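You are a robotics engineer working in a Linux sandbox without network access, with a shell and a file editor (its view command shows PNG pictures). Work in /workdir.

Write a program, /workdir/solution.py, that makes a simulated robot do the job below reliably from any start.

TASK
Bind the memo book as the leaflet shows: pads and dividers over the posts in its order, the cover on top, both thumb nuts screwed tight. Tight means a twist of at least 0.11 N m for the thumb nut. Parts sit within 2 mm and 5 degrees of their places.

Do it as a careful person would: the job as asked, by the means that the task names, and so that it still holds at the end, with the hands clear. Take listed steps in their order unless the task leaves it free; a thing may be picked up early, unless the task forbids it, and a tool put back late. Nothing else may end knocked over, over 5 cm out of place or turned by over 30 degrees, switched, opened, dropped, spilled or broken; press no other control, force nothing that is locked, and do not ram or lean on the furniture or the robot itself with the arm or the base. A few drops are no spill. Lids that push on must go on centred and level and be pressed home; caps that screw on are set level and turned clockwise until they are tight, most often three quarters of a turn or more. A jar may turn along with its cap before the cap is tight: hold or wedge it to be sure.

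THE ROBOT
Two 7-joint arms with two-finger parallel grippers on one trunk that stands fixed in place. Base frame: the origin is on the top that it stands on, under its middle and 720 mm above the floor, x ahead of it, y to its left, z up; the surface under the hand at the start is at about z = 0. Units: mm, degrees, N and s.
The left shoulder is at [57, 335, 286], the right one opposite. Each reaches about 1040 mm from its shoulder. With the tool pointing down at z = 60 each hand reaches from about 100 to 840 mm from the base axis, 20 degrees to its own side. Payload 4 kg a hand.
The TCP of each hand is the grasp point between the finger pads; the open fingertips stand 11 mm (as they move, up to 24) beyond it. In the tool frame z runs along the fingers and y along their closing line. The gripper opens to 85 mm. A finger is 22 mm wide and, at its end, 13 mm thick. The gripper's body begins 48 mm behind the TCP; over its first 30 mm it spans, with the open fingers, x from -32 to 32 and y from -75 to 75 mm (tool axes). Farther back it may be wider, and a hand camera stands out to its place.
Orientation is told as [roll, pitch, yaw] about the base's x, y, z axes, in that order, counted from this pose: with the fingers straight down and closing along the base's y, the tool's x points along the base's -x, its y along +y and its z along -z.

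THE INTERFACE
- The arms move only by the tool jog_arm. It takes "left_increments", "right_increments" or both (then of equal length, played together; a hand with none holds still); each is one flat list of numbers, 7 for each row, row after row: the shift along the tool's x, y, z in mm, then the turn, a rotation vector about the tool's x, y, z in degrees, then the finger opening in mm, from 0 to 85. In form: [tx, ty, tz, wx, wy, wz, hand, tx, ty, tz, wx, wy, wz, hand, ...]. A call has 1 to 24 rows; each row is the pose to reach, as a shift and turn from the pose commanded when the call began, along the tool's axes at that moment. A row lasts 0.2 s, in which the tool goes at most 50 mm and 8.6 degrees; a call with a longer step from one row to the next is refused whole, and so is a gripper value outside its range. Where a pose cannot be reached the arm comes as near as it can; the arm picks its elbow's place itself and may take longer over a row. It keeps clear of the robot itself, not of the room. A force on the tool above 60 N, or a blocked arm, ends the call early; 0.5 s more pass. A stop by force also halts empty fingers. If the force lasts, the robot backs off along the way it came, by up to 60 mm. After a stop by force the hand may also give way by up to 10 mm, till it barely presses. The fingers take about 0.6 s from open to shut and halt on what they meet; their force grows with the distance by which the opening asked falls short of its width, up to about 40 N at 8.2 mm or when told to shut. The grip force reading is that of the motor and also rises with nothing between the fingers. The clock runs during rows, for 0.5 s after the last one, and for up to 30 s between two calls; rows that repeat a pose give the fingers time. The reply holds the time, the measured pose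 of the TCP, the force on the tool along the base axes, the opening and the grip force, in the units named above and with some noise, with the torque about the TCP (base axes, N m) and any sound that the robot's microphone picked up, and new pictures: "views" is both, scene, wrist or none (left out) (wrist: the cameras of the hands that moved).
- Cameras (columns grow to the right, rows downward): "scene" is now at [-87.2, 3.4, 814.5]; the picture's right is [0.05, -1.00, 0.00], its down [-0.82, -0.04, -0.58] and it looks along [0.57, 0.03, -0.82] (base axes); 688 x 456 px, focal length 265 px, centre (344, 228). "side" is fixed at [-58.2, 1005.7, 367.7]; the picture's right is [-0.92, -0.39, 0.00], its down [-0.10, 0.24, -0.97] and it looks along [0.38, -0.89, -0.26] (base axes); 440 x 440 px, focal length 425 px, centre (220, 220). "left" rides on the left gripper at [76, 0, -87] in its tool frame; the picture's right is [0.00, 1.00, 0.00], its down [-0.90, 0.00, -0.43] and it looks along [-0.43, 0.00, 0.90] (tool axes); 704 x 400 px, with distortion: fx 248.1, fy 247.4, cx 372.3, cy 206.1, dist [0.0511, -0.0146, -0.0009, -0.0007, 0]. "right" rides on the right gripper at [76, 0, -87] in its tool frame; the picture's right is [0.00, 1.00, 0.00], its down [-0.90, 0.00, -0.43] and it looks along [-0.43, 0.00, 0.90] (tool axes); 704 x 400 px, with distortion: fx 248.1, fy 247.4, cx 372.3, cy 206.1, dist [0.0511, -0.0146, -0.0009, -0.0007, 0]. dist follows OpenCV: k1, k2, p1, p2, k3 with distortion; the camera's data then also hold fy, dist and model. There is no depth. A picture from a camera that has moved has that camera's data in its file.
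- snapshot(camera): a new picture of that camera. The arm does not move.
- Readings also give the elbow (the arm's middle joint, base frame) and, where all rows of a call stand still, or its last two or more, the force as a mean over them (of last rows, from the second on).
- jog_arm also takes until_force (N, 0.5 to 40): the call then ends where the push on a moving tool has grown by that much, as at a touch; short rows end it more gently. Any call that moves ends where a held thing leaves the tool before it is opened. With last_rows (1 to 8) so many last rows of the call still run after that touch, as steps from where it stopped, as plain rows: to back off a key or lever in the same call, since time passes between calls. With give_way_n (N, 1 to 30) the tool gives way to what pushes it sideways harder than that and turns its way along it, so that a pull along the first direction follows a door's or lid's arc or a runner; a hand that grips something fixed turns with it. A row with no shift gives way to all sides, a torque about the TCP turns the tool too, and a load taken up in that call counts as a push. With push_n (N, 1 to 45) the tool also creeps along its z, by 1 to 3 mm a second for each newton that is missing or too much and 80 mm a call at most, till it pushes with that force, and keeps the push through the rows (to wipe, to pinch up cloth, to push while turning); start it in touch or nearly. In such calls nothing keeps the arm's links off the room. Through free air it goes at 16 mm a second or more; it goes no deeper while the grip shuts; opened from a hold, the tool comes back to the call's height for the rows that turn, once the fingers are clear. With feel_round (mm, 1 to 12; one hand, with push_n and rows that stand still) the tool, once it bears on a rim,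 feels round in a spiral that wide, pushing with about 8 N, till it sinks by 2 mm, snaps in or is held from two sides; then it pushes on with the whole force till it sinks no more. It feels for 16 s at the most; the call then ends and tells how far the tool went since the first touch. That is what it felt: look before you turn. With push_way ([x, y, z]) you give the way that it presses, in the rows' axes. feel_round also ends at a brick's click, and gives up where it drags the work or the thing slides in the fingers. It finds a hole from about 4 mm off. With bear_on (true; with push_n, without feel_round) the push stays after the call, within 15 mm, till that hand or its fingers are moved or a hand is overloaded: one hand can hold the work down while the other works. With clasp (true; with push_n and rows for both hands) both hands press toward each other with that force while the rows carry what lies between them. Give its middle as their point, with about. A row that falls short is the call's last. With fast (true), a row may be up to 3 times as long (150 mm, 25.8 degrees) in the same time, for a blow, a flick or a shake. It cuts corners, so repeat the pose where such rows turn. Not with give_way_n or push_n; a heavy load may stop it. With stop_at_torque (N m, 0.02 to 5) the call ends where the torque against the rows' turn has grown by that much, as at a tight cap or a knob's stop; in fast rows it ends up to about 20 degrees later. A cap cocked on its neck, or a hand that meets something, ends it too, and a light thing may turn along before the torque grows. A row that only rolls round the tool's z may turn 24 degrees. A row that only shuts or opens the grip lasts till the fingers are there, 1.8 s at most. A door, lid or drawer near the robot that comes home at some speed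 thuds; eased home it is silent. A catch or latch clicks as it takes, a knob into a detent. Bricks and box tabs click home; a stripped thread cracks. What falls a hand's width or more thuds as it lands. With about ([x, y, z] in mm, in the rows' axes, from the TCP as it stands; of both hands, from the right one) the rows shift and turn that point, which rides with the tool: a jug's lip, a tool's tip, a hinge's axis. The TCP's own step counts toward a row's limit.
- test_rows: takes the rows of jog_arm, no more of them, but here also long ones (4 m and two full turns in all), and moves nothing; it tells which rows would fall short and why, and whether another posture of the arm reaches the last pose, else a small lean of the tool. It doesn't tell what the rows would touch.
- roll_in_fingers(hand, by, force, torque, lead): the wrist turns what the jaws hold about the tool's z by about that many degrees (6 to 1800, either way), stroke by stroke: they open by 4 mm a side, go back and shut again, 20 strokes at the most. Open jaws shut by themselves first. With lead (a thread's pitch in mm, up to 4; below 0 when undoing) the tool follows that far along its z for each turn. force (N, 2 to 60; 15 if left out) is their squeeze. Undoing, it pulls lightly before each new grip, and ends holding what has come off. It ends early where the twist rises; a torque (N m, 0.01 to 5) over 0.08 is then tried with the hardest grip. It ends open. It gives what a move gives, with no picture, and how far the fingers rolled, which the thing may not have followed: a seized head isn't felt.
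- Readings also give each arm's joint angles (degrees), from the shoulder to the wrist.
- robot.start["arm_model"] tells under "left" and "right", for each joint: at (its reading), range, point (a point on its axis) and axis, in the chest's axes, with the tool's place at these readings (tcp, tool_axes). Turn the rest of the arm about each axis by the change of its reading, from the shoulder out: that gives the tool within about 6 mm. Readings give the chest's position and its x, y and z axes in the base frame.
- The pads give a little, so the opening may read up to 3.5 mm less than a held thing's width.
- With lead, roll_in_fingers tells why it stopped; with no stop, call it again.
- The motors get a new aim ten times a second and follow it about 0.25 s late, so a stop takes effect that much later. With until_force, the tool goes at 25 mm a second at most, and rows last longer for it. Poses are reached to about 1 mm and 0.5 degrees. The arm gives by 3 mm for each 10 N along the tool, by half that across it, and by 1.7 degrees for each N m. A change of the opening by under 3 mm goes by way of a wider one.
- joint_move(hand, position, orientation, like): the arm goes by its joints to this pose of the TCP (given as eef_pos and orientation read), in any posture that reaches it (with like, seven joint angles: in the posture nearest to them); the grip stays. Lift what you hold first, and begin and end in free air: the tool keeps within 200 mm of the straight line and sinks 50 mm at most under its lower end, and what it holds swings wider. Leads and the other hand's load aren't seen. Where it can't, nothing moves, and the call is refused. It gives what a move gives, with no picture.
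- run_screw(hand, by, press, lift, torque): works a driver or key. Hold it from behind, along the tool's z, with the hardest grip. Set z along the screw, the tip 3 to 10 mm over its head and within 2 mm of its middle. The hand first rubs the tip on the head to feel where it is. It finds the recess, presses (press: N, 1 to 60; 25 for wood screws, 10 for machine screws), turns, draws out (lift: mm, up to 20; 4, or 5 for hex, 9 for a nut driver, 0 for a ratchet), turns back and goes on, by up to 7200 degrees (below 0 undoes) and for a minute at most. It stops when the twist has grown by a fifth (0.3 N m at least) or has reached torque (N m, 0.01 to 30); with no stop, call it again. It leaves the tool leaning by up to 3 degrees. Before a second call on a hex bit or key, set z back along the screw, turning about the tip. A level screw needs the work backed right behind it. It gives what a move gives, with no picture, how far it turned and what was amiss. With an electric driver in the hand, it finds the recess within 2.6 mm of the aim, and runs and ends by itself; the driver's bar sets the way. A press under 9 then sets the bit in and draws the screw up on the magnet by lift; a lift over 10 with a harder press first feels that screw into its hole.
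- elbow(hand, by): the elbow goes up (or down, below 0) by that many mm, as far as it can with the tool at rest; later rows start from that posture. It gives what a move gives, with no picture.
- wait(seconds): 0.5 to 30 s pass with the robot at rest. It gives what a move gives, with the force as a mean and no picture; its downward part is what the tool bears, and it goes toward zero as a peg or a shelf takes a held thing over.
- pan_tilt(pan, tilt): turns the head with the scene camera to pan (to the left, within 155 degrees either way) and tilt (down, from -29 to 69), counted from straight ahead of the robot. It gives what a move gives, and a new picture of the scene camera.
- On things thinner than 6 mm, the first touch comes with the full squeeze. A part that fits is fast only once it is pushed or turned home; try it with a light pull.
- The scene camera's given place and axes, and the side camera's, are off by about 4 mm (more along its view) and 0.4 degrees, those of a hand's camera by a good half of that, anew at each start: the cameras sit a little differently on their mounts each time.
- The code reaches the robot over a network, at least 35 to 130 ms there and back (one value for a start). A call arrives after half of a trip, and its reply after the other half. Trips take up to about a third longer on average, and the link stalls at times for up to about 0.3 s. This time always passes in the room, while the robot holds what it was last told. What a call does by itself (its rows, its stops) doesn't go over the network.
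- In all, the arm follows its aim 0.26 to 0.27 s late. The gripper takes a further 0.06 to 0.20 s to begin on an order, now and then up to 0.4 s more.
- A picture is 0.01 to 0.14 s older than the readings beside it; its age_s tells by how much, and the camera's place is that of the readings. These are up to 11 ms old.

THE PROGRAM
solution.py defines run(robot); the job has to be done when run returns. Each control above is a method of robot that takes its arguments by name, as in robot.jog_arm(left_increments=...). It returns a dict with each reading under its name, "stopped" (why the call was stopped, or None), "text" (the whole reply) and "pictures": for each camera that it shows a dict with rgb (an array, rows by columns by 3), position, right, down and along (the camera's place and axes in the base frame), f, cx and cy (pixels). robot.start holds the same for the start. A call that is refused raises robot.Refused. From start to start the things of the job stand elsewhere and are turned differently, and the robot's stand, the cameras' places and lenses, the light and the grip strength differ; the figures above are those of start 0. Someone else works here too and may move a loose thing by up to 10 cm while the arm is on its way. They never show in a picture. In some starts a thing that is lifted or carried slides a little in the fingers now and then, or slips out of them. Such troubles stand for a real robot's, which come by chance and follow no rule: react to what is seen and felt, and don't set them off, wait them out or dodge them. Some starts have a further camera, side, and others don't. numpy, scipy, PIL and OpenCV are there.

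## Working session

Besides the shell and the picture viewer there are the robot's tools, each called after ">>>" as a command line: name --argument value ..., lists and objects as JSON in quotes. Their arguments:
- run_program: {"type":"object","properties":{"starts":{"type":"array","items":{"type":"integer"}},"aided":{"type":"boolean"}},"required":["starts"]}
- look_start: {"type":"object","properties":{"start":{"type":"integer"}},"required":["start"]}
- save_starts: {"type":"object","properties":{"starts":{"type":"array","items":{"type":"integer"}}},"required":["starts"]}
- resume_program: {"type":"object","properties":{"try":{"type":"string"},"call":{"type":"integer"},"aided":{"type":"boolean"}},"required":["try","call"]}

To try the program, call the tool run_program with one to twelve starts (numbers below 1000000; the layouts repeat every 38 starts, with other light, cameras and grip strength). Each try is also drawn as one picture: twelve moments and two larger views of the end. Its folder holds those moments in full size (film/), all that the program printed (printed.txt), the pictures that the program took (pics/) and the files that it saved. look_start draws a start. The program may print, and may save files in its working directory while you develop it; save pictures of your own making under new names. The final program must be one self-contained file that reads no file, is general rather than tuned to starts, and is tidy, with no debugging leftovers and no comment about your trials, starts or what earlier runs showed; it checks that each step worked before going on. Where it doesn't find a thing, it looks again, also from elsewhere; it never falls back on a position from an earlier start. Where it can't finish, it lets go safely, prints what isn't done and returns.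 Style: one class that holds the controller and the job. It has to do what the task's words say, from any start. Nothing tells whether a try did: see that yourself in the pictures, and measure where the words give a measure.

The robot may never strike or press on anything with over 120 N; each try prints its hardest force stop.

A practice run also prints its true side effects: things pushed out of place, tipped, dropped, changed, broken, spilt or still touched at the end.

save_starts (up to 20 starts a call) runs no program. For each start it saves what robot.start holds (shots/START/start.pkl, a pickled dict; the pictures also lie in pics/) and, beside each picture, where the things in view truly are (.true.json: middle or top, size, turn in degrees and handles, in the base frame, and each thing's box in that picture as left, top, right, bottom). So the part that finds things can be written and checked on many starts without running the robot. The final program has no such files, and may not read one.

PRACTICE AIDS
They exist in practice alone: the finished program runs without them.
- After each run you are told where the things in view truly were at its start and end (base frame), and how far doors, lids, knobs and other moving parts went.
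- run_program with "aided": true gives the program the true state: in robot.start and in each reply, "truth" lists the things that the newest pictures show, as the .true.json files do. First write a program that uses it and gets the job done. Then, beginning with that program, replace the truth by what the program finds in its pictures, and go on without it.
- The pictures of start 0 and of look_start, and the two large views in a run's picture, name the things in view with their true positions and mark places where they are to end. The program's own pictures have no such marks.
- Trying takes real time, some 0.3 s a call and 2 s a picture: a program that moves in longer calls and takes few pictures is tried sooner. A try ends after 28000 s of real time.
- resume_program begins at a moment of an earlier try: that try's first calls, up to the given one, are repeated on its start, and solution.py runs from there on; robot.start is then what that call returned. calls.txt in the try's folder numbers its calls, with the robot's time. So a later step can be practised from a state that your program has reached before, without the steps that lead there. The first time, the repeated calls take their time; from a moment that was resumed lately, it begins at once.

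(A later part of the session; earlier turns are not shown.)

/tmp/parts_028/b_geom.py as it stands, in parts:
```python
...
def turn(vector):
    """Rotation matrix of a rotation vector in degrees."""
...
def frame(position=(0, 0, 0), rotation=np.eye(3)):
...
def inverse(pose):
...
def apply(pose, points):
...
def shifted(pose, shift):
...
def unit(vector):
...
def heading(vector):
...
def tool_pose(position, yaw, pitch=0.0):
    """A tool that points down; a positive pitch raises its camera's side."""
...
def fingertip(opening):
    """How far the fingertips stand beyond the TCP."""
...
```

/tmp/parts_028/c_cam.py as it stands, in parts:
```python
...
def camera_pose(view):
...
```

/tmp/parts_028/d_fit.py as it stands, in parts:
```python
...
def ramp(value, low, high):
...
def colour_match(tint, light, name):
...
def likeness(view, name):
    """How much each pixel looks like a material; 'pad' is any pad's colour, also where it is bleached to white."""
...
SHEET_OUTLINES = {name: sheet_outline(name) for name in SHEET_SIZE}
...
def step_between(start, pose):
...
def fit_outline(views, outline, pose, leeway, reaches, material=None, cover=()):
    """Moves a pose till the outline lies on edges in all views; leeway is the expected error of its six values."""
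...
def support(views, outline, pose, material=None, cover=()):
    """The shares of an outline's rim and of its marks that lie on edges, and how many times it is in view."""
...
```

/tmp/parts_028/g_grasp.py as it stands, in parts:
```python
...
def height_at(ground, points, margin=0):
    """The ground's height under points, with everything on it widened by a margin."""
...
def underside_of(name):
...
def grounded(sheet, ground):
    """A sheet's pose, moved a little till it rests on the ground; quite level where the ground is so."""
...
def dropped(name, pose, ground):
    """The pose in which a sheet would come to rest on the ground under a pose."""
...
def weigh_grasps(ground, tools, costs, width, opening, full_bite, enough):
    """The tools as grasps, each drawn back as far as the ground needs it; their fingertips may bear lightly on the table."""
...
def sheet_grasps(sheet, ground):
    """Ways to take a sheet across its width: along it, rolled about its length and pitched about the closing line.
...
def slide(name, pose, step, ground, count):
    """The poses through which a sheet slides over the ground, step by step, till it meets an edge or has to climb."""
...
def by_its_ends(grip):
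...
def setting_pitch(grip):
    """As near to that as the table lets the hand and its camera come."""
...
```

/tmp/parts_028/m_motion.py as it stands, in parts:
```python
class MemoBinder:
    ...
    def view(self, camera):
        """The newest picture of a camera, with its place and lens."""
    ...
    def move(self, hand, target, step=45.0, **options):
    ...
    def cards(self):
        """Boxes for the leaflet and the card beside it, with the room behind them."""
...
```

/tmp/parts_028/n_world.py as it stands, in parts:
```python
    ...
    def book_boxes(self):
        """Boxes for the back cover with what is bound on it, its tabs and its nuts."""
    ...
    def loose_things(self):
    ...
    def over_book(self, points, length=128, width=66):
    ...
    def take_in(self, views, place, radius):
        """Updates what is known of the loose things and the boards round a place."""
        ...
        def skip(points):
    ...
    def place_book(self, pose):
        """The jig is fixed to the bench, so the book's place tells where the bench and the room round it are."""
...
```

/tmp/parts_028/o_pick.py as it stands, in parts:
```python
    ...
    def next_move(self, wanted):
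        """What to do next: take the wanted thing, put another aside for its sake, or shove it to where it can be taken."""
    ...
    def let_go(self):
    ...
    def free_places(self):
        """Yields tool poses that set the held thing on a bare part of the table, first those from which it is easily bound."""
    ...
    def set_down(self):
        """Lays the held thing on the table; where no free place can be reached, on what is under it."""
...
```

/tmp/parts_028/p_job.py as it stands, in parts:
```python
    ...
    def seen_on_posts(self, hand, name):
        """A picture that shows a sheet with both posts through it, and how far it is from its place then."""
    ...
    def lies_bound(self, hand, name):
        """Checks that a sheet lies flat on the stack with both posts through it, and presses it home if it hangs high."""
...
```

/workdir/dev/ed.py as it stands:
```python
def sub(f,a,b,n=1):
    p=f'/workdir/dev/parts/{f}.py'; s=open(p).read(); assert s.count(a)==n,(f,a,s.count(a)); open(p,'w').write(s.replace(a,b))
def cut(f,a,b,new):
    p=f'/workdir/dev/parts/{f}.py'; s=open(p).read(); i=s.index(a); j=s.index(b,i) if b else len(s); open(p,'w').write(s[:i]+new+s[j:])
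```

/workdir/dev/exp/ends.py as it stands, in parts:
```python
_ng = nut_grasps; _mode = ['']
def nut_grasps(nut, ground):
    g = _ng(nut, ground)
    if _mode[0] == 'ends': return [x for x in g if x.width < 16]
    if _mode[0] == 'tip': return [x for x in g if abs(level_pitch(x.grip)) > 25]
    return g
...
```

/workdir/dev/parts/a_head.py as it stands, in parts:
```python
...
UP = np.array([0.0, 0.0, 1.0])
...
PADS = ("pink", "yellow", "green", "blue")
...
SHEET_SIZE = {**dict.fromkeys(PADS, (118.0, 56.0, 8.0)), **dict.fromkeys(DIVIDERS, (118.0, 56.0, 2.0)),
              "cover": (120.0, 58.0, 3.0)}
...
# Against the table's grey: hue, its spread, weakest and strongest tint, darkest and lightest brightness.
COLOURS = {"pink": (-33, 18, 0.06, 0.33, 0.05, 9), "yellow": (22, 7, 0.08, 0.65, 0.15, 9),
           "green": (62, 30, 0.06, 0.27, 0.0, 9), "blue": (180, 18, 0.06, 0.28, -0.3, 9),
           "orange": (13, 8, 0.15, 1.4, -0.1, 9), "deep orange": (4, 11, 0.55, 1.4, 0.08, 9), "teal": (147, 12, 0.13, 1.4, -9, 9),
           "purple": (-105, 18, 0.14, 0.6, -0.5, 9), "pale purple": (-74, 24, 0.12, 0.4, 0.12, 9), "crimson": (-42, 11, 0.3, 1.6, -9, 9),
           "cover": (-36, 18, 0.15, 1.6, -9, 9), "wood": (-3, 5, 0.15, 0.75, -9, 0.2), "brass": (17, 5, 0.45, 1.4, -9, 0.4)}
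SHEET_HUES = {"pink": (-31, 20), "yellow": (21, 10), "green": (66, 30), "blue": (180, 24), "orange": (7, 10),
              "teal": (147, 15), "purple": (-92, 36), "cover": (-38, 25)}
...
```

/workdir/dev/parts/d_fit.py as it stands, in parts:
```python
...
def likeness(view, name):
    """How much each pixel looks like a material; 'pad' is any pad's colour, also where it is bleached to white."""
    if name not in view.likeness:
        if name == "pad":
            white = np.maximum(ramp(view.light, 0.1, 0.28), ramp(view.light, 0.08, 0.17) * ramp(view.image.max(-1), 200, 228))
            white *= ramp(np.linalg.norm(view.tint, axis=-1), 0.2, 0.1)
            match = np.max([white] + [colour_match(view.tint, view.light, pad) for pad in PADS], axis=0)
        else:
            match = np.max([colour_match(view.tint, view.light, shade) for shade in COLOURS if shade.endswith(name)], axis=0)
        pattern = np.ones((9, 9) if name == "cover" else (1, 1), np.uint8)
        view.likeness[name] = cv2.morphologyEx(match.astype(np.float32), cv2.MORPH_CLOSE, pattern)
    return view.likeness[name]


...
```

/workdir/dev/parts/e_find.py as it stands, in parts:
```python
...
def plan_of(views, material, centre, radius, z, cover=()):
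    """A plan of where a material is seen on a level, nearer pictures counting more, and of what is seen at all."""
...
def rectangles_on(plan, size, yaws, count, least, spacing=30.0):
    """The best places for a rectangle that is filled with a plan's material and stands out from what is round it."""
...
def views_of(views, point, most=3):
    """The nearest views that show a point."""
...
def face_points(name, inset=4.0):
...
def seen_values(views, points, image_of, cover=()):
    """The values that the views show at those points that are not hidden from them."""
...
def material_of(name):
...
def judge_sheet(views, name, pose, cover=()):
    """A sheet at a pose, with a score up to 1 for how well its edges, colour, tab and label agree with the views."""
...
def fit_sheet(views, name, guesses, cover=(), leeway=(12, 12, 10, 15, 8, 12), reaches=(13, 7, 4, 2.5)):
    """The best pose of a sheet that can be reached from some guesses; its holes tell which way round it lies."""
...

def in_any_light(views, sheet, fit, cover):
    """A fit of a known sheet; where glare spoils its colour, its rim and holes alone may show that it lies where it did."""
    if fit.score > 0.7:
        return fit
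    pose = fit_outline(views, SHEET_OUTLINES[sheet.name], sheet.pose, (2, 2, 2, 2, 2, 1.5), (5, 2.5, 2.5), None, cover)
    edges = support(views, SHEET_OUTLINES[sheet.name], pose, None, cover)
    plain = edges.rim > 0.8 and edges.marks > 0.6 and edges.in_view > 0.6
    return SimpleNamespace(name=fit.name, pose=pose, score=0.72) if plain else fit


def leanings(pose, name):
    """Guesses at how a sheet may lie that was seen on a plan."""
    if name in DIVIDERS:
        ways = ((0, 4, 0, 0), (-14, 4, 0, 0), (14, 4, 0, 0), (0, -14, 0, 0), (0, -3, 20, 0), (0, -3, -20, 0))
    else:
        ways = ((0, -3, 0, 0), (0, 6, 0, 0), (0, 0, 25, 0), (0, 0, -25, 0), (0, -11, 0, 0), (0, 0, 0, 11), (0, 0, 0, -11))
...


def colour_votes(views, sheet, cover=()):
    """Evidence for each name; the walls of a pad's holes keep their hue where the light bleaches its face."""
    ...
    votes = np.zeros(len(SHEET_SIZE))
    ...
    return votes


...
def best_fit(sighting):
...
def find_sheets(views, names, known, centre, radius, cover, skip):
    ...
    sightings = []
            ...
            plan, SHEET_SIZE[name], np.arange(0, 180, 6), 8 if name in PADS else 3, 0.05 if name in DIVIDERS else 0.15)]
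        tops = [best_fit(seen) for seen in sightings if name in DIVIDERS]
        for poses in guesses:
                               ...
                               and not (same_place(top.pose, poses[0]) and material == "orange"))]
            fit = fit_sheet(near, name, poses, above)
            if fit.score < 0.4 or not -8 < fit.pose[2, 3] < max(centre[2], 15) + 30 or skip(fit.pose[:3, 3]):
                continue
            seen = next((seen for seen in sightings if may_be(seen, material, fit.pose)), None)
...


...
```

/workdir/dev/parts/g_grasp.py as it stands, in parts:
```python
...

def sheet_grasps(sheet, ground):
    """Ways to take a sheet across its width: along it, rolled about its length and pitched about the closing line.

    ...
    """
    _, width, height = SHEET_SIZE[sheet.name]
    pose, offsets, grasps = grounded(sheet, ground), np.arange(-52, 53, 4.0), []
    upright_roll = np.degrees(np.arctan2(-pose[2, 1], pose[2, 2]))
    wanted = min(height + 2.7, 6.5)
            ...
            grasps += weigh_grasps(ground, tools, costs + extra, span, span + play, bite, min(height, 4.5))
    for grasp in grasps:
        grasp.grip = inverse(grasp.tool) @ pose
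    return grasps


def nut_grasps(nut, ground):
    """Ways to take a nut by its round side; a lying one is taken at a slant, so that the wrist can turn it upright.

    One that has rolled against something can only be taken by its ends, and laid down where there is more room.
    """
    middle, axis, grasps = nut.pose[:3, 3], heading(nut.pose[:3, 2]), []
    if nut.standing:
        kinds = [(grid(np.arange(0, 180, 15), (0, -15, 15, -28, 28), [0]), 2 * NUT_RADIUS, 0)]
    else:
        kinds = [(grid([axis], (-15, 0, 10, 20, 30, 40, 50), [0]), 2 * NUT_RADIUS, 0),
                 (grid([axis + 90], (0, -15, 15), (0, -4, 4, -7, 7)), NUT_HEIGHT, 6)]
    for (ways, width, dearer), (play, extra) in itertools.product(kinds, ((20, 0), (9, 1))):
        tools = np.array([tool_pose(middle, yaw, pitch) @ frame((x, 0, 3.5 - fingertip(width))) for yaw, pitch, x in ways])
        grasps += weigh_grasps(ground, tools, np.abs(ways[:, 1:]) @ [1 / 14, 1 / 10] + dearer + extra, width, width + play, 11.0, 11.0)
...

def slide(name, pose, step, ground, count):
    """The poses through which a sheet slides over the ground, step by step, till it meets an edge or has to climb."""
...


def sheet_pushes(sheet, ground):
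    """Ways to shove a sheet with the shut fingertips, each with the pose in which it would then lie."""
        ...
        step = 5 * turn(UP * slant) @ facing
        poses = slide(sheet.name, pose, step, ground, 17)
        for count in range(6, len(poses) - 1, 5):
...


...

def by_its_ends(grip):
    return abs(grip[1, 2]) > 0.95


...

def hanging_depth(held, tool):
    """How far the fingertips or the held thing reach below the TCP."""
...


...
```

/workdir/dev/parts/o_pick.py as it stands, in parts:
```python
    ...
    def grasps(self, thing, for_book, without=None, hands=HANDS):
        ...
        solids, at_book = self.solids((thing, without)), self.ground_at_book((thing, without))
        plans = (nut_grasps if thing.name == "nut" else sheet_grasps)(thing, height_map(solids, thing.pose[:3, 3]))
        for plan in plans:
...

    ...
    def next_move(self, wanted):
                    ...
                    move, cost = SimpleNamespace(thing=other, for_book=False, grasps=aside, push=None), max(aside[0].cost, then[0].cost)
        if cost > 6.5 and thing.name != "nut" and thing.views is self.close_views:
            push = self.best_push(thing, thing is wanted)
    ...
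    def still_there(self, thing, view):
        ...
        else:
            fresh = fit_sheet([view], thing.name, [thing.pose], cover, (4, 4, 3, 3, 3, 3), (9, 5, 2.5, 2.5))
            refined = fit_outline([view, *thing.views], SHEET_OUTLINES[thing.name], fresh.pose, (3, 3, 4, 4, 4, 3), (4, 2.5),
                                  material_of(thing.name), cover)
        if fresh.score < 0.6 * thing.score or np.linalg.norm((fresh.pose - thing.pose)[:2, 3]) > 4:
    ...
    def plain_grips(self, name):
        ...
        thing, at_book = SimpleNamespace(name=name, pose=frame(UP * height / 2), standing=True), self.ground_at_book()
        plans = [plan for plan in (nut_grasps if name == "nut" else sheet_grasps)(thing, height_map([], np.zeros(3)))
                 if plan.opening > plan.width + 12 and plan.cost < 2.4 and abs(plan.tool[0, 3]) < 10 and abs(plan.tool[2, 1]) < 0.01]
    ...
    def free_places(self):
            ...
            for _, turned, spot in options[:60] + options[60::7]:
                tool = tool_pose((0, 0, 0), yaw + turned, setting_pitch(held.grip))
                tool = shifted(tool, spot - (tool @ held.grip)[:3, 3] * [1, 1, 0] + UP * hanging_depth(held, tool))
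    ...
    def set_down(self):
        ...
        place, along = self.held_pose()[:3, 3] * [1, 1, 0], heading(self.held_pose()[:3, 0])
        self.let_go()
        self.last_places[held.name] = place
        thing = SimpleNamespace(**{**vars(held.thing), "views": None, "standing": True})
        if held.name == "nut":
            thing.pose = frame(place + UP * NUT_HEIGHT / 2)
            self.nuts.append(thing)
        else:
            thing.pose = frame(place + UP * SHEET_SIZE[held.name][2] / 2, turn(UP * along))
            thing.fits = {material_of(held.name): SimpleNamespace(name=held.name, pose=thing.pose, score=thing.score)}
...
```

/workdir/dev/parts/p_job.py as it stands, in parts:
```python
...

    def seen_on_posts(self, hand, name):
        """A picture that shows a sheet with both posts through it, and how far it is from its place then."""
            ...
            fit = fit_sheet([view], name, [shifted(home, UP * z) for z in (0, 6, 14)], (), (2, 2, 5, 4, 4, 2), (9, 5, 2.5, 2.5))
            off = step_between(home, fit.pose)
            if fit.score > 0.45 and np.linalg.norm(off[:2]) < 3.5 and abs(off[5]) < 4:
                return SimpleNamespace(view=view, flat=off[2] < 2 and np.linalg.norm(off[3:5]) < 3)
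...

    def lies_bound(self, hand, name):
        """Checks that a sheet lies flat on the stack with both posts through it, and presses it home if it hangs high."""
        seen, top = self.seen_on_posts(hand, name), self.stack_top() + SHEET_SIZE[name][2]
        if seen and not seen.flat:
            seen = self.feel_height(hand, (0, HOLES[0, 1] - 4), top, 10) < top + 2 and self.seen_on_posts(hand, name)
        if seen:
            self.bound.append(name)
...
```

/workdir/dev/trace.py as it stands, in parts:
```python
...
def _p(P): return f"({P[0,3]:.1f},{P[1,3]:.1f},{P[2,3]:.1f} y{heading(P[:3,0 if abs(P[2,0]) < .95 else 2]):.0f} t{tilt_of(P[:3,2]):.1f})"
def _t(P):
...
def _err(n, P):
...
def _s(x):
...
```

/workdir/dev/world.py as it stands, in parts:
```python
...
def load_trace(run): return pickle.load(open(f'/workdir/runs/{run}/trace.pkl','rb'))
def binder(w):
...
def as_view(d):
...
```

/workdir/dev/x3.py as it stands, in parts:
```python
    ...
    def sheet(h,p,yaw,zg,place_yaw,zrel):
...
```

```bash
cd /workdir; export OMP_NUM_THREADS=1 OPENBLAS_NUM_THREADS=1; cat > /tmp/e.py <<'E'
exec(open('/workdir/dev/ed.py').read())
cut('e_find','def in_any_light','def leanings','''def in_any_light(views, fit, expected, cover=()):
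    """A sheet's fit; where glare spoils its colour, its rim and holes alone may show that it lies where it is expected."""
    if fit.score > 0.7:
        return fit
    pose = fit_outline(views, SHEET_OUTLINES[fit.name], expected, (2, 2, 2, 2, 2, 1.5), (5, 2.5, 2.5), None, cover)
    edges = support(views, SHEET_OUTLINES[fit.name], pose, None, cover)
    plain = edges.rim > 0.8 and edges.marks > 0.6 and edges.in_view > 0.6
    return SimpleNamespace(name=fit.name, pose=pose, score=0.75) if plain else fit


''')
sub('e_find','''            fit = fit_sheet(near, name, poses, above)
''','''            fit = fit_sheet(near, name, poses, above)
            fit = in_any_light(near, fit, poses[0], above) if len(poses) == 1 else fit
''')
sub('o_pick','''(4, 4, 3, 3, 3, 3), (9, 5, 2.5, 2.5))
''','''(4, 4, 3, 3, 3, 3), (9, 5, 2.5, 2.5))
            fresh = in_any_light([view], fresh, thing.pose, cover)
''')
sub('p_job','''                self.let_go()
                break
            self.move(held.hand, shifted(self.pose(held.hand), UP * 15), 5)
        if self.held is not None:
            self.set_down()
            return False
        return self.over_book(self.last_places[held.name], 200, 140) and self.lies_bound(held.hand, held.name)
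''','''                self.let_go()
                return self.lies_bound(held.hand, held.name, slipped=False)
            self.move(held.hand, shifted(self.pose(held.hand), UP * 15), 5)
        if self.held is not None:
            self.set_down()
            return False
        return self.over_book(self.last_places[held.name], 200, 140) and self.lies_bound(held.hand, held.name, slipped=True)
''')
sub('p_job','def seen_on_posts(self, hand, name):','def seen_on_posts(self, hand, name, slipped):')
sub('p_job','''            off = step_between(home, fit.pose)
            if fit.score > 0.45 and''','''            fit = fit if slipped else in_any_light([view], fit, home)
            off = step_between(home, fit.pose)
            if fit.score > (0.7 if slipped else 0.6) and''')
sub('p_job','def lies_bound(self, hand, name):','def lies_bound(self, hand, name, slipped):')
sub('p_job','seen, top = self.seen_on_posts(hand, name),','seen, top = self.seen_on_posts(hand, name, slipped),')
sub('p_job','and self.seen_on_posts(hand, name)\n','and self.seen_on_posts(hand, name, slipped)\n')
cut('g_grasp','def slide(','def sheet_pushes','''def slide(name, pose, spot, step, ground, count):
    """The poses through which a sheet slides over the ground, step by step, till it meets an edge or has to climb.

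    The spot on which it is pushed cannot rise either, for it sticks to the finger and would stand the sheet on its edge.
    """
    poses = [pose]
    while len(poses) <= count:
        underside, then = apply(poses[-1], underside_of(name)) + step, dropped(name, shifted(poses[-1], step), ground)
        rise = (apply(then, [spot, 0 * spot]) - apply(pose, [spot, 0 * spot]))[:, 2].max()
        if (height_at(ground, underside) > np.maximum(underside[:, 2], 0) + 2).any() or rise > 1.5:
            break
        poses.append(then)
    return poses


''')
sub('g_grasp','poses = slide(sheet.name, pose, step, ground, 17)','poses = slide(sheet.name, pose, spot, step, ground, 17)')
E
python3 /tmp/e.py; cat dev/t23.py; for r in 028_start236:368.4 022_start46:385.4 024_start84:683.9 025_start198:397.9 025_start198:723.4 023_start99:548.4 023_start99:578.3 024_start68:819.9 025_start220:674.6 024_start33:595.5 028_start231:889.7; do echo $r; python3 dev/t23.py $r | cut -c1-220; done
```

```text
exec(open('/workdir/dev/world.py').read())
for arg in sys.argv[1:]:
    run,t=arg.split(':'); views,worlds=load_trace(run); w=min(worlds,key=lambda w:abs(w['t']-float(t)))
    b=binder(w); b.place_book(b.book); b.misses=[]; t0=time.time(); m=b.next_move(b.wanted(w['wanted']))
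    print(f"{run} {w['t']:.0f} {time.time()-t0:.1f}s",_s(m)[5:])
    print('   ',[_s(g) for g in b.grasps(b.wanted(w['wanted']),True)][:2])
028_start236:368.4
028_start236 368 20.3s green(113.0,125.8,17.1 y-113 t28.0) s0.94 book=True ['r6.7', 'r7.7', 'l10.5'] grasp[r<109.9,118.4,20.7 y-113 t0> c6.7 u8 p-0 r-28 o66 b4.7]]
    ['grasp[r<109.9,118.4,20.7 y-113 t0> c6.7 u8 p-0 r-28 o66 b4.7]', 'grasp[r<112.2,126.1,23.7 y67 t7> c7.7 u-0 p0 r21 o68 b4.1]']
022_start46:385.4
022_start46 385 26.2s green(113.5,124.5,18.1 y-114 t29.5) s0.95 book=False [] push[r<157.8,186.9,30.9 y-114 t0> c6.5 by[-24. -26.   0.] to(93.4,102.3,13.7 y-114 t20.2)]]
    ['grasp[r<112.3,121.6,21.4 y-114 t10> c8.0 u3 p-10 r-30 o65 b5.8]', 'grasp[r<112.7,124.9,23.8 y66 t8> c9.5 u0 p0 r22 o68 b3.2]']
024_start84:683.9
024_start84 684 27.4s green(113.5,124.8,17.3 y-114 t29.3) s0.95 book=True ['r6.8', 'r8.7', 'l10.6'] grasp[r<110.2,117.5,20.4 y-114 t0> c6.8 u8 p-0 r-29 o66 b4.6]]
    ['grasp[r<110.2,117.5,20.4 y-114 t0> c6.8 u8 p-0 r-29 o66 b4.6]', 'grasp[r<112.7,125.1,23.7 y66 t7> c8.7 u-0 p0 r22 o68 b3.6]']
025_start198:397.9
025_start198 398 21.4s green(113.4,124.6,17.8 y-114 t29.5) s0.95 book=False [] push[r<157.6,187.0,30.9 y-114 t0> c4.2 by[-24. -26.   0.] to(93.3,102.4,14.2 y-114 t9.8)]]
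    ['grasp[r<110.1,117.3,20.4 y-114 t1> c6.8 u8 p-0 r-29 o66 b4.5]', 'grasp[r<112.6,125.0,23.8 y66 t7> c9.1 u-0 p0 r22 o68 b3.4]']
025_start198:723.4
025_start198 723 34.4s cover(492.1,174.5,12.3 y-138 t19.8) s0.88 book=False [] push[l<548.8,225.1,25.0 y-138 t0> c4.1 by[-26. -23.   0.] to(469.9,154.4,12.6 y-136 t16.3)]]
    ['grasp[l<494.1,176.3,20.6 y-138 t9> c7.0 u-2 p10 r20 o69 b3.4]', 'grasp[l<472.8,150.7,30.4 y39 t24> c7.4 u31 p-20 r-5 o71 b2.1]']
023_start99:548.4
023_start99 548 38.9s cover(501.8,522.8,13.9 y-111 t26.2) s0.95 book=True ['l8.3', 'l8.3'] grasp[l<507.1,536.6,21.1 y69 t10> c8.3 u-15 p-10 r-26 o66 b3.3]]
    ['grasp[l<507.1,536.6,21.1 y69 t10> c8.3 u-15 p-10 r-26 o66 b3.3]', 'grasp[l<507.1,536.6,21.1 y-111 t10> c8.3 u-15 p10 r26 o66 b3.3]']
023_start99:578.3
023_start99 578 14.5s cover(523.1,548.0,12.2 y-111 t20.5) s0.87 book=False [] push[l<483.3,563.3,25.0 y-21 t0> c3.9 by[ 33. -13.   0.] to(551.1,537.1,1.5 y-111 t0.0)]]
    ['grasp[l<519.8,539.0,20.8 y69 t10> c7.8 u10 p-10 r-20 o69 b2.8]', 'grasp[l<519.8,539.0,20.8 y-111 t10> c8.3 u10 p10 r20 o69 b2.8]']
024_start68:819.9
025_start220:674.6
025_start220 675 27.7s cover(469.4,325.1,13.0 y63 t21.8) s0.89 book=True ['l7.9', 'l8.3', 'r11.3', 'r12.3'] grasp[l<458.7,301.6,24.4 y62 t11> c7.9 u-26 p-10 r-16 o70 b2.9]]
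    ['grasp[l<458.7,301.6,24.4 y62 t11> c7.9 u-26 p-10 r-16 o70 b2.9]', 'grasp[l<458.7,301.6,24.4 y-118 t11> c8.3 u-26 p10 r16 o70 b2.9]']
024_start33:595.5
028_start231:889.7
028_start231 890 12.7s cover(623.6,-29.1,5.6 y74 t5.3) s0.95 book=False [] push[l<594.9,-93.9,28.9 y74 t35> c7.8 by[16. 58.  0.] to(638.7,23.7,1.5 y74 t0.0)]]
    ['grasp[l<622.7,-37.5,24.5 y74 t12> c9.2 u-9 p10 r-1 o71 b2.4]', 'grasp[r<622.7,-37.5,24.5 y74 t12> c9.5 u-9 p10 r-1 o71 b2.4]']Traceback (most recent call last):
  File "/workdir/dev/t23.py", line 3, in <module>
    run,t=arg.split(':'); views,worlds=load_trace(run); w=min(worlds,key=lambda w:abs(w['t']-float(t)))
                                       ~~~~~~~~~~^^^^^
  File "<string>", line 7, in load_trace
FileNotFoundError: [Errno 2] No such file or directory: '/workdir/runs/024_start68/trace.pkl'
Traceback (most recent call last):
  File "/workdir/dev/t23.py", line 3, in <module>
    run,t=arg.split(':'); views,worlds=load_trace(run); w=min(worlds,key=lambda w:abs(w['t']-float(t)))
                                       ~~~~~~~~~~^^^^^
  File "<string>", line 7, in load_trace
FileNotFoundError: [Errno 2] No such file or directory: '/workdir/runs/024_start33/trace.pkl'
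```

```bash
cd /workdir; export OMP_NUM_THREADS=1 OPENBLAS_NUM_THREADS=1; cat > /tmp/e.py <<'E'
exec(open('/workdir/dev/ed.py').read())
cut('g_grasp','def slide(','def sheet_pushes','''def slide(name, pose, spot, step, ground, count):
    """The poses through which a pushed sheet slides, step by step, till it meets an edge or has to climb.

    A long side sticks to the finger that pushes it: if it had to rise, the sheet would be stood on its edge.
    """
    poses, stay_low = [pose], [(0, 0, 0)] + [spot] * int(abs(spot[1]) > SHEET_SIZE[name][1] / 2 - 1)
    while len(poses) <= count:
        underside, then = apply(poses[-1], underside_of(name)) + step, dropped(name, shifted(poses[-1], step), ground)
        rise = (apply(then, stay_low) - apply(pose, stay_low))[:, 2].max()
        if (height_at(ground, underside) > np.maximum(underside[:, 2], 0) + 2).any() or rise > 1.5:
            break
        poses.append(then)
    return poses


''')
E
python3 /tmp/e.py; (python3 dev/t23.py 028_start236:368.4 022_start46:385.4 024_start84:683.9  > /tmp/a.txt) & python3 dev/t23.py 025_start198:397.9 023_start99:548.4 025_start220:674.6 > /tmp/b.txt; wait; cat /tmp/a.txt /tmp/b.txt | grep -v '^   ' | cut -c1-220
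cat > dev/t45.py <<'E'
exec(open('/workdir/dev/world.py').read())
def rerun(run,ts,place,radius,tw=None,show=True):
    views,worlds=load_trace(run); w=min(worlds,key=lambda w:abs(w['t']-(tw or ts[0]))); b=binder(w); b.place_book(b.book)
    for s in b.sheets.values(): s.fits={material_of(s.name):SimpleNamespace(name=s.name,pose=s.pose,score=s.score)}; s.views=None
    ds=[d for d in views if ts[0]<=d['t']<=ts[1]]; vs=[as_view(d) for d in ds]; _truth['now']=ds[-1]['truth']
    t0=time.time(); b.take_in(vs,np.array(place,float),radius)
    if show: print(run,[round(d['t']) for d in ds],f'{time.time()-t0:.1f}s',[_s(t)+_err(t.name,t.pose) for t in b.loose_things() if t.views is vs])
    return b,vs
if __name__=='__main__':
    rerun('028_start246',(733,736.1),(125,-109,19),160,717.7)
    rerun('028_start246',(750,753.5),(125,-109,19),160,717.7)
    rerun('028_start246',(805,807.5),(125,-109,0),220,717.7)
    rerun('028_start265',(699,703.5),(290,180,8),220,660)
E
python3 dev/t45.py
```

```text
028_start236 368 7.7s green(113.0,125.8,17.1 y-113 t28.0) s0.94 book=False [] push[r<149.7,191.7,32.6 y-113 t25> c3.7 by[-13. -32.   0.] to(101.4,98.1,14.4 y-112 t10.3)]]
022_start46 385 7.6s green(113.5,124.5,18.1 y-114 t29.5) s0.95 book=False [] push[r<152.0,189.5,32.6 y-114 t25> c3.7 by[-14. -32.   0.] to(101.2,97.2,14.0 y-114 t9.9)]]
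024_start84 684 8.0s green(113.5,124.8,17.3 y-114 t29.3) s0.95 book=False [] push[r<152.2,189.6,32.6 y-114 t25> c3.7 by[-14. -32.   0.] to(101.1,97.5,14.0 y-114 t9.9)]]
025_start198 398 8.8s green(113.4,124.6,17.8 y-114 t29.5) s0.95 book=False [] push[r<151.8,189.6,32.6 y-114 t25> c3.7 by[-14. -32.   0.] to(101.1,97.3,14.0 y-114 t9.9)]]
023_start99 548 7.2s cover(501.8,522.8,13.9 y-111 t26.2) s0.95 book=False [] push[l<475.0,451.7,30.9 y69 t0> c3.5 by[13. 33.  0.] to(512.6,550.8,13.4 y-111 t11.5)]]
025_start220 675 24.2s cover(469.4,325.1,13.0 y63 t21.8) s0.89 book=False [] push[l<429.1,267.0,37.8 y-117 t35> c4.4 by[27. 53.  0.] to(494.4,374.1,11.9 y63 t10.1)]]
028_start246 [734, 736] 3.9s ['purple(125.6,-109.3,19.6 y-100 t0.3) s0.94 err[0.4 0.3 0.6]y0t0', 'nut(244.7,8.1,10.3 y-113 t90.0) s0.84 err[-0.3 -1.9  2.3]y0t90']
028_start246 [752, 753] 3.8s ['purple(125.4,-109.6,19.3 y-100 t0.9) s0.96 err[0.2 0.  0.2]y0t1', 'nut(245.2,9.7,7.7 y-0 t0.0) s0.88 err[ 0.2 -0.3 -0.3]y0t0']
028_start246 [806, 807] 3.3s ['purple(125.5,-109.1,19.7 y-100 t1.0) s0.96 err[0.4 0.5 0.7]y0t1', 'nut(245.2,10.6,7.9 y0 t0.0) s0.88 err[ 0.2  0.6 -0.1]y0t0', 'nut(214.2,82.9,7.8 y-0 t0.0) s0.87 err[-0.8 -0.1 -0.2]y0t0']
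028_start265 [700, 703] 4.2s ['nut(318.0,372.7,8.1 y0 t0.0) s0.94 err[ 0.  -0.3  0.1]y0t0', 'nut(450.9,274.7,7.6 y-0 t0.0) s0.84 err[-0.1 -0.3 -0.4]y0t0']
```

```bash
cd /workdir; export OMP_NUM_THREADS=1 OPENBLAS_NUM_THREADS=1; cat > dev/t46.py <<'E'
__name__='x'
exec(open('/workdir/dev/t45.py').read())
_fs=fit_sheet
def fit_sheet(views,name,guesses,*a,**k):
    r=_fs(views,name,guesses,*a,**k)
    if name=='purple': print('  ',_p(guesses[0]),len(guesses),'->',_s(r))
    return r
b,vs=rerun('028_start265',(699,703.5),(290,180,8),220,660)
print(b.bound,[_s(s) for s in b.sheets.values()])
b,vs=rerun('028_start265',(698,700),(290,180,8),220,660)
P=frame((288,157.5,49),turn(UP*-93))
for r in (26,-26):
    f=_fs(vs,'purple',[P@frame(rotation=turn([r,0,0]))],b.cards()+b.book_boxes()); print(_s(f))
E
python3 dev/t46.py
```

```text
   (289.0,158.0,44.0 y84 t0.0) 6 -> purple(288.9,157.6,48.8 y-93 t26.3) s0.90
028_start265 [700, 703] 4.3s ['nut(318.0,372.7,8.1 y0 t0.0) s0.94 err[ 0.  -0.3  0.1]y0t0', 'nut(450.9,274.7,7.6 y-0 t0.0) s0.84 err[-0.1 -0.3 -0.4]y0t0']
['pink', 'orange', 'yellow', 'teal', 'green'] ['cover(107.9,514.2,15.5 y148 t13.5) s0.92', 'purple(176.2,-190.0,19.7 y-78 t0.4) s0.95', 'blue(189.4,-20.2,4.0 y118 t0.0) s0.96']
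   (292.0,158.0,44.0 y84 t0.0) 6 -> purple(288.7,157.5,48.7 y-93 t26.3) s0.88
028_start265 [699, 700] 4.0s ['nut(318.2,373.9,7.5 y0 t0.0) s0.86 err[ 0.2  0.9 -0.5]y0t0', 'nut(450.9,274.7,7.6 y-0 t0.0) s0.84 err[-0.1 -0.3 -0.4]y0t0']
purple(288.8,157.5,48.8 y-93 t26.2) s0.89
purple(292.0,157.4,41.3 y-93 t18.4) s0.54
```

```bash
cd /workdir; export OMP_NUM_THREADS=1 OPENBLAS_NUM_THREADS=1; cat > /tmp/e.py <<'E'
exec(open('/workdir/dev/ed.py').read())
sub('e_find','''def colour_votes(''','''def steep_guesses(views, name, centre, radius, cover, skip):
    """Guesses at sheets that stand on a long side against something; on a plan they look narrow from most places."""
    plan = plan_of(views, material_of(name), centre, radius, centre[2] + 12, cover)
    plan.value[skip(plan.points)] = 0
    return [[guess.pose @ frame((0, 0, z), turn([roll, 0, 0])) for roll, z in ((75, 0), (-75, 0), (50, -4), (-50, -4))]
            for width in (22, 44) for guess in rectangles_on(plan, (118, width), np.arange(0, 180, 6), 5 if name in PADS else 2, 0.12)]


def stands_steeply(pose):
    return abs(pose[2, 1]) > 0.68


def colour_votes(''')
sub('e_find','''        tops = [best_fit(seen)''','''        if any(material_of(other) == material for other in set(names) - {sheet.name for sheet in known}) and radius < 300:
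            guesses += steep_guesses(views, name, centre, radius, cover, skip)
        tops = [best_fit(seen)''')
sub('e_find','''            if fit.score < 0.4 or not''','''            if fit.score < (0.6 if stands_steeply(fit.pose) else 0.4) or not''')
E
python3 /tmp/e.py
cat > dev/t47.py <<'E'
__name__='x'
exec(open('/workdir/dev/t45.py').read())
_fs=fit_sheet
def fit_sheet(views,name,guesses,*a,**k):
    r=_fs(views,name,guesses,*a,**k)
    if len(guesses)==4 and r.score>.3: print('  ',_p(guesses[0]),len(guesses),'->',_s(r))
    return r
_b=binder
def binder(w):
    b=_b(w); b.sheets.pop('green'); return b
for ts,r in (((408,411.2),160),((426,429),160),((430,438.4),220),((440,453.5),220),((530,543.2),220),((580,594.3),220)):
    b,vs=rerun('028_start236',ts,(113,126,0),r,401)
E
python3 dev/t47.py
```

```text
   (127.0,119.0,27.0 y78 t75.0) 4 -> blue(124.1,117.7,28.5 y-99 t78.5) s0.73
   (43.0,26.0,27.0 y90 t75.0) 4 -> blue(40.5,20.7,2.7 y-94 t89.2) s0.37
   (46.0,56.0,27.0 y84 t75.0) 4 -> blue(55.4,48.0,38.0 y-99 t83.7) s0.33
   (-14.0,170.0,27.0 y90 t75.0) 4 -> blue(-32.9,166.3,3.9 y92 t52.2) s0.41
028_start236 [409, 411] 6.7s ['green(124.1,117.7,28.5 y-99 t78.5) s0.73 err[0.1 0.7 0.5]y-0t-0']
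   (214.0,275.0,27.0 y0 t75.0) 4 -> blue(220.9,266.9,26.5 y-173 t66.2) s0.30
   (262.0,26.0,27.0 y90 t75.0) 4 -> blue(270.2,16.1,26.8 y-86 t66.7) s0.45
   (262.0,56.0,27.0 y90 t75.0) 4 -> blue(278.2,48.7,19.5 y-89 t44.1) s0.32
   (214.0,263.0,27.0 y0 t75.0) 4 -> blue(202.1,258.6,25.2 y-175 t64.2) s0.37
   (154.0,263.0,27.0 y0 t75.0) 4 -> blue(149.5,277.9,2.4 y-180 t46.2) s0.32
   (217.0,59.0,27.0 y174 t75.0) 4 -> blue(227.6,49.2,-4.7 y-180 t29.6) s0.31
028_start236 [427, 429] 4.8s []
   (322.0,-28.0,27.0 y90 t75.0) 4 -> blue(330.3,-39.5,24.5 y-82 t42.0) s0.31
   (322.0,32.0,27.0 y90 t75.0) 4 -> blue(331.6,32.2,20.0 y-91 t64.3) s0.31
   (313.0,-25.0,27.0 y90 t75.0) 4 -> blue(319.6,-24.8,13.6 y89 t74.0) s0.32
028_start236 [436, 438] 5.5s ['nut(336.3,38.9,7.6 y0 t0.0) s0.82 err[-1.7 -0.1 -0.4]y0t0']
   (124.0,119.0,27.0 y84 t75.0) 4 -> blue(125.1,117.2,30.7 y-99 t78.7) s0.66
   (40.0,305.0,27.0 y144 t75.0) 4 -> blue(29.8,320.2,22.5 y-39 t45.2) s0.33
   (118.0,89.0,27.0 y78 t75.0) 4 -> blue(116.3,84.2,32.3 y-100 t87.2) s0.32
   (127.0,149.0,27.0 y84 t75.0) 4 -> blue(130.3,141.8,33.3 y80 t78.5) s0.41
   (52.0,323.0,27.0 y0 t75.0) 4 -> blue(49.0,316.7,8.0 y-172 t18.8) s0.31
   (28.0,203.0,27.0 y18 t75.0) 4 -> blue(-7.1,204.7,-11.9 y-172 t8.8) s0.32
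   (88.0,323.0,27.0 y84 t75.0) 4 -> blue(78.6,331.7,7.7 y-78 t16.0) s0.32
028_start236 [452, 453] 5.9s []
   (136.0,131.0,27.0 y78 t75.0) 4 -> blue(134.1,134.6,30.2 y82 t70.4) s0.43
   (130.0,101.0,27.0 y78 t75.0) 4 -> blue(134.2,108.0,28.0 y-99 t78.3) s0.37
028_start236 [541, 543] 4.7s ['nut(335.3,38.3,9.9 y29 t90.0) s0.84 err[-2.7 -0.7  1.9]y0t90']
   (127.0,119.0,27.0 y78 t75.0) 4 -> blue(124.4,117.0,29.0 y-99 t78.9) s0.71
   (238.0,335.0,27.0 y0 t75.0) 4 -> blue(233.6,365.9,3.9 y-4 t46.3) s0.46
   (121.0,89.0,27.0 y78 t75.0) 4 -> blue(121.7,80.1,28.6 y-99 t77.6) s0.55
   (205.0,320.0,27.0 y6 t75.0) 4 -> blue(194.6,320.7,35.4 y174 t84.6) s0.31
028_start236 [592, 594] 7.7s ['green(124.4,117.0,29.0 y-99 t78.9) s0.71 err[ 0.4 -0.   1. ]y-0t-0']
```

```bash
cd /workdir; export OMP_NUM_THREADS=1 OPENBLAS_NUM_THREADS=1; cat > dev/t48.py <<'E'
exec(open('/workdir/dev/world.py').read())
views,worlds=load_trace('028_start236')
d=min(views,key=lambda d:abs(d['t']-409)); vs=[as_view(x) for x in views if 408<x['t']<411.2]
f=fit_sheet(vs,'green',[frame((127,119,27),turn(UP*78)@turn([r,0,0])) for r in (75,-75)]); P=f.pose; print(_s(f),P[:3,2])
ims=[]
for d in views:
    if d['t']<405: continue
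    v=as_view(d)
    if not views_of([v],P[:3,3]) or np.linalg.norm(camera_pose(v)[:3,3]-P[:3,3])>400: continue
    pts=apply(P,face_points('green',8)); ti=seen_values([v],pts,lambda v:v.tint); li=seen_values([v],pts,lambda v:v.light); lk=seen_values([v],pts,lambda v:likeness(v,'pad'))
    e=support([v],SHEET_OUTLINES['green'],P,'pad'); e0=support([v],SHEET_OUTLINES['green'],P)
    m=np.median(ti,axis=0); print(round(d['t']),'facing %.2f'%(unit(camera_pose(v)[:3,3]-P[:3,3])@P[:3,2]),'hue %.0f str %.2f light %.2f like %.2f'%(heading(m),np.linalg.norm(m),np.median(li),lk.mean()),'rim %.2f marks %.2f blind %.2f %.2f'%(e.rim,e.marks,e0.rim,e0.marks),'%.2f'%judge_sheet([v],'green',P).score)
E
python3 dev/t48.py
```

```text
green(124.1,117.7,28.5 y-99 t78.5) s0.73 [-0.96716358  0.15825596  0.19887098]
409 facing 0.32 hue 74 str 0.20 light -0.03 like 0.35 rim 0.74 marks 0.88 blind 0.95 0.88 0.37
411 facing -0.22 hue -129 str 0.02 light 0.24 like 1.00 rim 0.78 marks 0.00 blind 0.85 0.00 0.58
427 facing 0.47 hue 74 str 0.21 light -0.10 like 0.10 rim 0.64 marks 0.86 blind 0.92 0.86 0.01
429 facing 0.60 hue 77 str 0.21 light -0.02 like 0.35 rim 0.57 marks 0.78 blind 0.80 0.78 0.30
436 facing 0.63 hue 77 str 0.21 light -0.11 like 0.07 rim 0.60 marks 0.87 blind 0.94 0.87 0.00
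438 facing 0.28 hue 77 str 0.20 light -0.03 like 0.33 rim 0.69 marks 0.81 blind 0.92 0.81 0.35
452 facing -0.04 hue -83 str 0.01 light 0.25 like 0.89 rim 0.70 marks 0.83 blind 0.74 0.83 0.74
453 facing -0.18 hue -95 str 0.03 light 0.25 like 1.00 rim 0.72 marks 0.00 blind 0.74 0.00 0.54
466 facing -0.15 hue -134 str 0.02 light 0.34 like 0.99 rim 0.72 marks 0.00 blind 0.75 0.00 0.54
541 facing 0.32 hue 75 str 0.20 light -0.13 like 0.07 rim 0.58 marks 0.82 blind 0.90 0.82 0.00
543 facing 0.33 hue 78 str 0.20 light -0.09 like 0.14 rim 0.59 marks 0.75 blind 0.89 0.75 0.06
592 facing -0.11 hue -128 str 0.02 light 0.26 like 1.00 rim 0.73 marks 0.01 blind 0.75 0.01 0.55
594 facing 0.38 hue 76 str 0.20 light 0.05 like 0.58 rim 0.70 marks 0.79 blind 0.92 0.79 0.67
```

```bash
cd /workdir; export OMP_NUM_THREADS=1 OPENBLAS_NUM_THREADS=1; cat > /tmp/e.py <<'E'
exec(open('/workdir/dev/ed.py').read())
cut('a_head','COLOURS = {','SHEET_HUES','''COLOURS = {"pink": (-33, 18, 0.06, 0.33, 0.05, 9), "shaded pink": (-36, 7, 0.16, 0.27, -0.5, 9),
           "yellow": (22, 7, 0.08, 0.65, 0.15, 9), "shaded yellow": (20, 4, 0.36, 0.6, -0.4, 9),
           "green": (62, 30, 0.06, 0.27, 0.0, 9), "shaded green": (73, 10, 0.14, 0.27, -0.6, 9),
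           "blue": (180, 18, 0.06, 0.28, -0.3, 9), "shaded blue": (180, 7, 0.15, 0.25, -0.7, 9),
           "orange": (13, 8, 0.15, 1.4, -0.1, 9), "deep orange": (4, 11, 0.55, 1.4, 0.08, 9),
           "purple": (-105, 18, 0.14, 0.6, -0.5, 9), "pale purple": (-74, 24, 0.12, 0.4, 0.12, 9),
           "teal": (147, 12, 0.13, 1.4, -9, 9), "crimson": (-42, 11, 0.3, 1.6, -9, 9), "cover": (-36, 18, 0.15, 1.6, -9, 9),
           "wood": (-3, 5, 0.15, 0.75, -9, 0.2), "brass": (17, 5, 0.45, 1.4, -9, 0.4)}
''')
cut('d_fit','''        if name == "pad":
            white''','''        pattern =''','''        shades = [shade for shade in COLOURS if shade.endswith(PADS if name == "pad" else name)]
        match = np.max([colour_match(view.tint, view.light, shade) for shade in shades], axis=0)
        if name == "pad":
            white = np.maximum(ramp(view.light, 0.1, 0.28), ramp(view.light, 0.08, 0.17) * ramp(view.image.max(-1), 200, 228))
            match = np.maximum(match, white * ramp(np.linalg.norm(view.tint, axis=-1), 0.2, 0.1))
''')
sub('g_grasp','''def nut_grasps(nut, ground):''','''def pinch_grasps(sheet, ground):
    """Ways to take a sheet that stands steeply on a long side: by its two faces, over its upper edge."""
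    _, width, height = SHEET_SIZE[sheet.name]
    upper, offsets = np.sign(sheet.pose[2, 1]), np.arange(-32, 33, 8.0)
    tools = np.array([sheet.pose @ frame((x, upper * width / 2, 0), turn([90 * upper, 0, 0])) @ frame((0, 0, 15 - fingertip(height)))
                      for x in offsets])
    return [grasp for play, extra in ((24, 1), (12, 2))
            for grasp in weigh_grasps(ground, tools, (offsets / 28) ** 2 + extra, height, height + play, 15.0, 11.0)]


def nut_grasps(nut, ground):''')
sub('g_grasp','''    for grasp in grasps:
        grasp.grip = inverse(grasp.tool) @ nut.pose
    return grasps
''','''    return grasps


def grasps_of(thing, ground):
    """All ways to take a thing, each with the thing's pose in the hand."""
    if thing.name == "nut":
        pose, grasps = thing.pose, nut_grasps(thing, ground)
    elif stands_steeply(thing.pose):
        pose, grasps = thing.pose, pinch_grasps(thing, ground)
    else:
        pose = grounded(thing, ground)
        grasps = sheet_grasps(thing.name, pose, ground)
    for grasp in grasps:
        grasp.grip = inverse(grasp.tool) @ pose
    return grasps
''')
sub('g_grasp','''def sheet_grasps(sheet, ground):''','''def sheet_grasps(name, pose, ground):''')
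sub('g_grasp','''    _, width, height = SHEET_SIZE[sheet.name]
    pose, offsets, grasps = grounded(sheet, ground), np.arange(-52, 53, 4.0), []
''','''    _, width, height = SHEET_SIZE[name]
    offsets, grasps = np.arange(-52, 53, 4.0), []
''')
sub('g_grasp','''    for grasp in grasps:
        grasp.grip = inverse(grasp.tool) @ pose
    return grasps


def pinch''','''    return grasps


def pinch''')
sub('o_pick','(nut_grasps if thing.name == "nut" else sheet_grasps)(thing, ','grasps_of(thing, ')
sub('o_pick','(nut_grasps if name == "nut" else sheet_grasps)(thing, ','grasps_of(thing, ')
sub('g_grasp','''def by_its_ends(grip):
    return''','''def by_its_ends(grip):
    """Whether the fingers hold a nut by its ends, or a sheet by its faces."""
    return''')
sub('g_grasp','''def hanging_depth(''','''def setting_tool(held, yaw):
    """How the tool is turned to lay a held thing down; a sheet that is held by its faces leans, so as to lie face up."""
    roll = -35 * np.sign(held.grip[1, 2]) if held.name != "nut" and by_its_ends(held.grip) else 0
    return tool_pose((0, 0, 0), yaw, setting_pitch(held.grip)) @ frame(rotation=turn([roll, 0, 0]))


def hanging_depth(''')
sub('o_pick','tool = tool_pose((0, 0, 0), yaw + turned, setting_pitch(held.grip))','tool = setting_tool(held, yaw + turned)')
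sub('o_pick','''if cost > 6.5 and thing.name != "nut" and thing.views is self.close_views:''','''if cost > 6.5 and thing.name != "nut" and not stands_steeply(thing.pose) and thing.views is self.close_views:''')
E
python3 /tmp/e.py; sed -i 's/if len(guesses)==4 and r.score>.3/if len(guesses)==4 and r.score>.5/' dev/t47.py; cat >> dev/t47.py <<'E'
g=b.sheets['green']; b.misses=[]
m=b.next_move(g); print(_s(m),[_s(x) for x in m.grasps])
gr=m.grasps[0]; b.held=SimpleNamespace(hand=gr.hand,name='green',grip=gr.grip,width=8,thing=g)
for t in itertools.islice(b.free_places(),3): print(_t(t),_p(t@gr.grip),(t@gr.grip)[:3,2].round(2))
E
python3 dev/t47.py
```

```text
   (124.0,122.0,27.0 y78 t75.0) 4 -> blue(124.1,117.7,28.5 y-99 t78.6) s0.80
   (127.0,119.0,27.0 y84 t75.0) 4 -> blue(124.1,117.7,28.5 y-99 t78.6) s0.80
028_start236 [409, 411] 6.2s ['green(124.1,117.7,28.5 y-99 t78.6) s0.80 err[0.1 0.7 0.5]y-0t-0']
   (118.0,116.0,27.0 y84 t75.0) 4 -> blue(123.8,117.3,29.8 y-99 t79.2) s0.89
028_start236 [427, 429] 4.2s ['green(123.8,117.3,29.8 y-99 t79.2) s0.89 err[-0.2  0.3  1.8]y-0t0']
   (124.0,116.0,27.0 y78 t75.0) 4 -> blue(124.0,117.0,28.7 y-99 t78.8) s0.93
028_start236 [436, 438] 4.8s ['green(124.0,117.0,28.7 y-99 t78.8) s0.93 err[-0.  -0.   0.7]y-0t-0', 'nut(336.3,38.9,7.6 y0 t0.0) s0.82 err[-1.7 -0.1 -0.4]y0t0']
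   (124.0,119.0,27.0 y78 t75.0) 4 -> blue(125.1,117.3,30.6 y-99 t78.8) s0.65
028_start236 [452, 453] 5.7s []
   (127.0,119.0,27.0 y78 t75.0) 4 -> blue(124.4,117.1,28.9 y-99 t78.9) s0.88
028_start236 [541, 543] 4.1s ['green(124.4,117.1,28.9 y-99 t78.9) s0.88 err[0.4 0.1 0.9]y-0t-0', 'nut(335.3,38.3,9.9 y29 t90.0) s0.84 err[-2.7 -0.7  1.9]y0t90']
   (124.0,119.0,27.0 y78 t75.0) 4 -> blue(124.4,117.0,29.0 y-99 t78.9) s0.79
   (118.0,89.0,27.0 y78 t75.0) 4 -> blue(120.8,95.4,29.1 y-99 t78.8) s0.51
   (130.0,119.0,27.0 y84 t75.0) 4 -> blue(124.4,117.0,29.0 y-99 t78.9) s0.79
028_start236 [592, 594] 6.5s ['green(124.4,117.0,29.0 y-99 t78.9) s0.79 err[ 0.4 -0.   1. ]y-0t-0']
move[green(124.4,117.0,29.0 y-99 t78.9) s0.79 book=True ['r4.7', 'l6.3', 'l6.4', 'r7.8'] grasp[r<131.5,115.9,65.7 y-99 t11> c4.7 u-0 p0 r-90 o32 b15.0]] ['grasp[r<131.5,115.9,65.7 y-99 t11> c4.7 u-0 p0 r-90 o32 b15.0]', 'grasp[l<127.6,92.3,65.7 y81 t11> c6.3 u24 p0 r90 o32 b15.0]', 'grasp[l<127.6,92.3,65.7 y-99 t11> c6.4 u24 p0 r-90 o32 b15.0]', 'grasp[r<130.2,108.0,65.7 y81 t11> c7.8 u8 p0 r90 o32 b15.0]']
<198.4,19.7,55.8 y-23 t35> (190.1,-0.0,25.2 y-23 t55.0) [-0.32 -0.76  0.57]
<178.4,-20.3,55.8 y-23 t35> (170.1,-40.0,25.2 y-23 t55.0) [-0.32 -0.76  0.57]
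<167.4,21.2,55.8 y7 t35> (170.1,-0.0,25.2 y7 t55.0) [ 0.1  -0.81  0.57]
```

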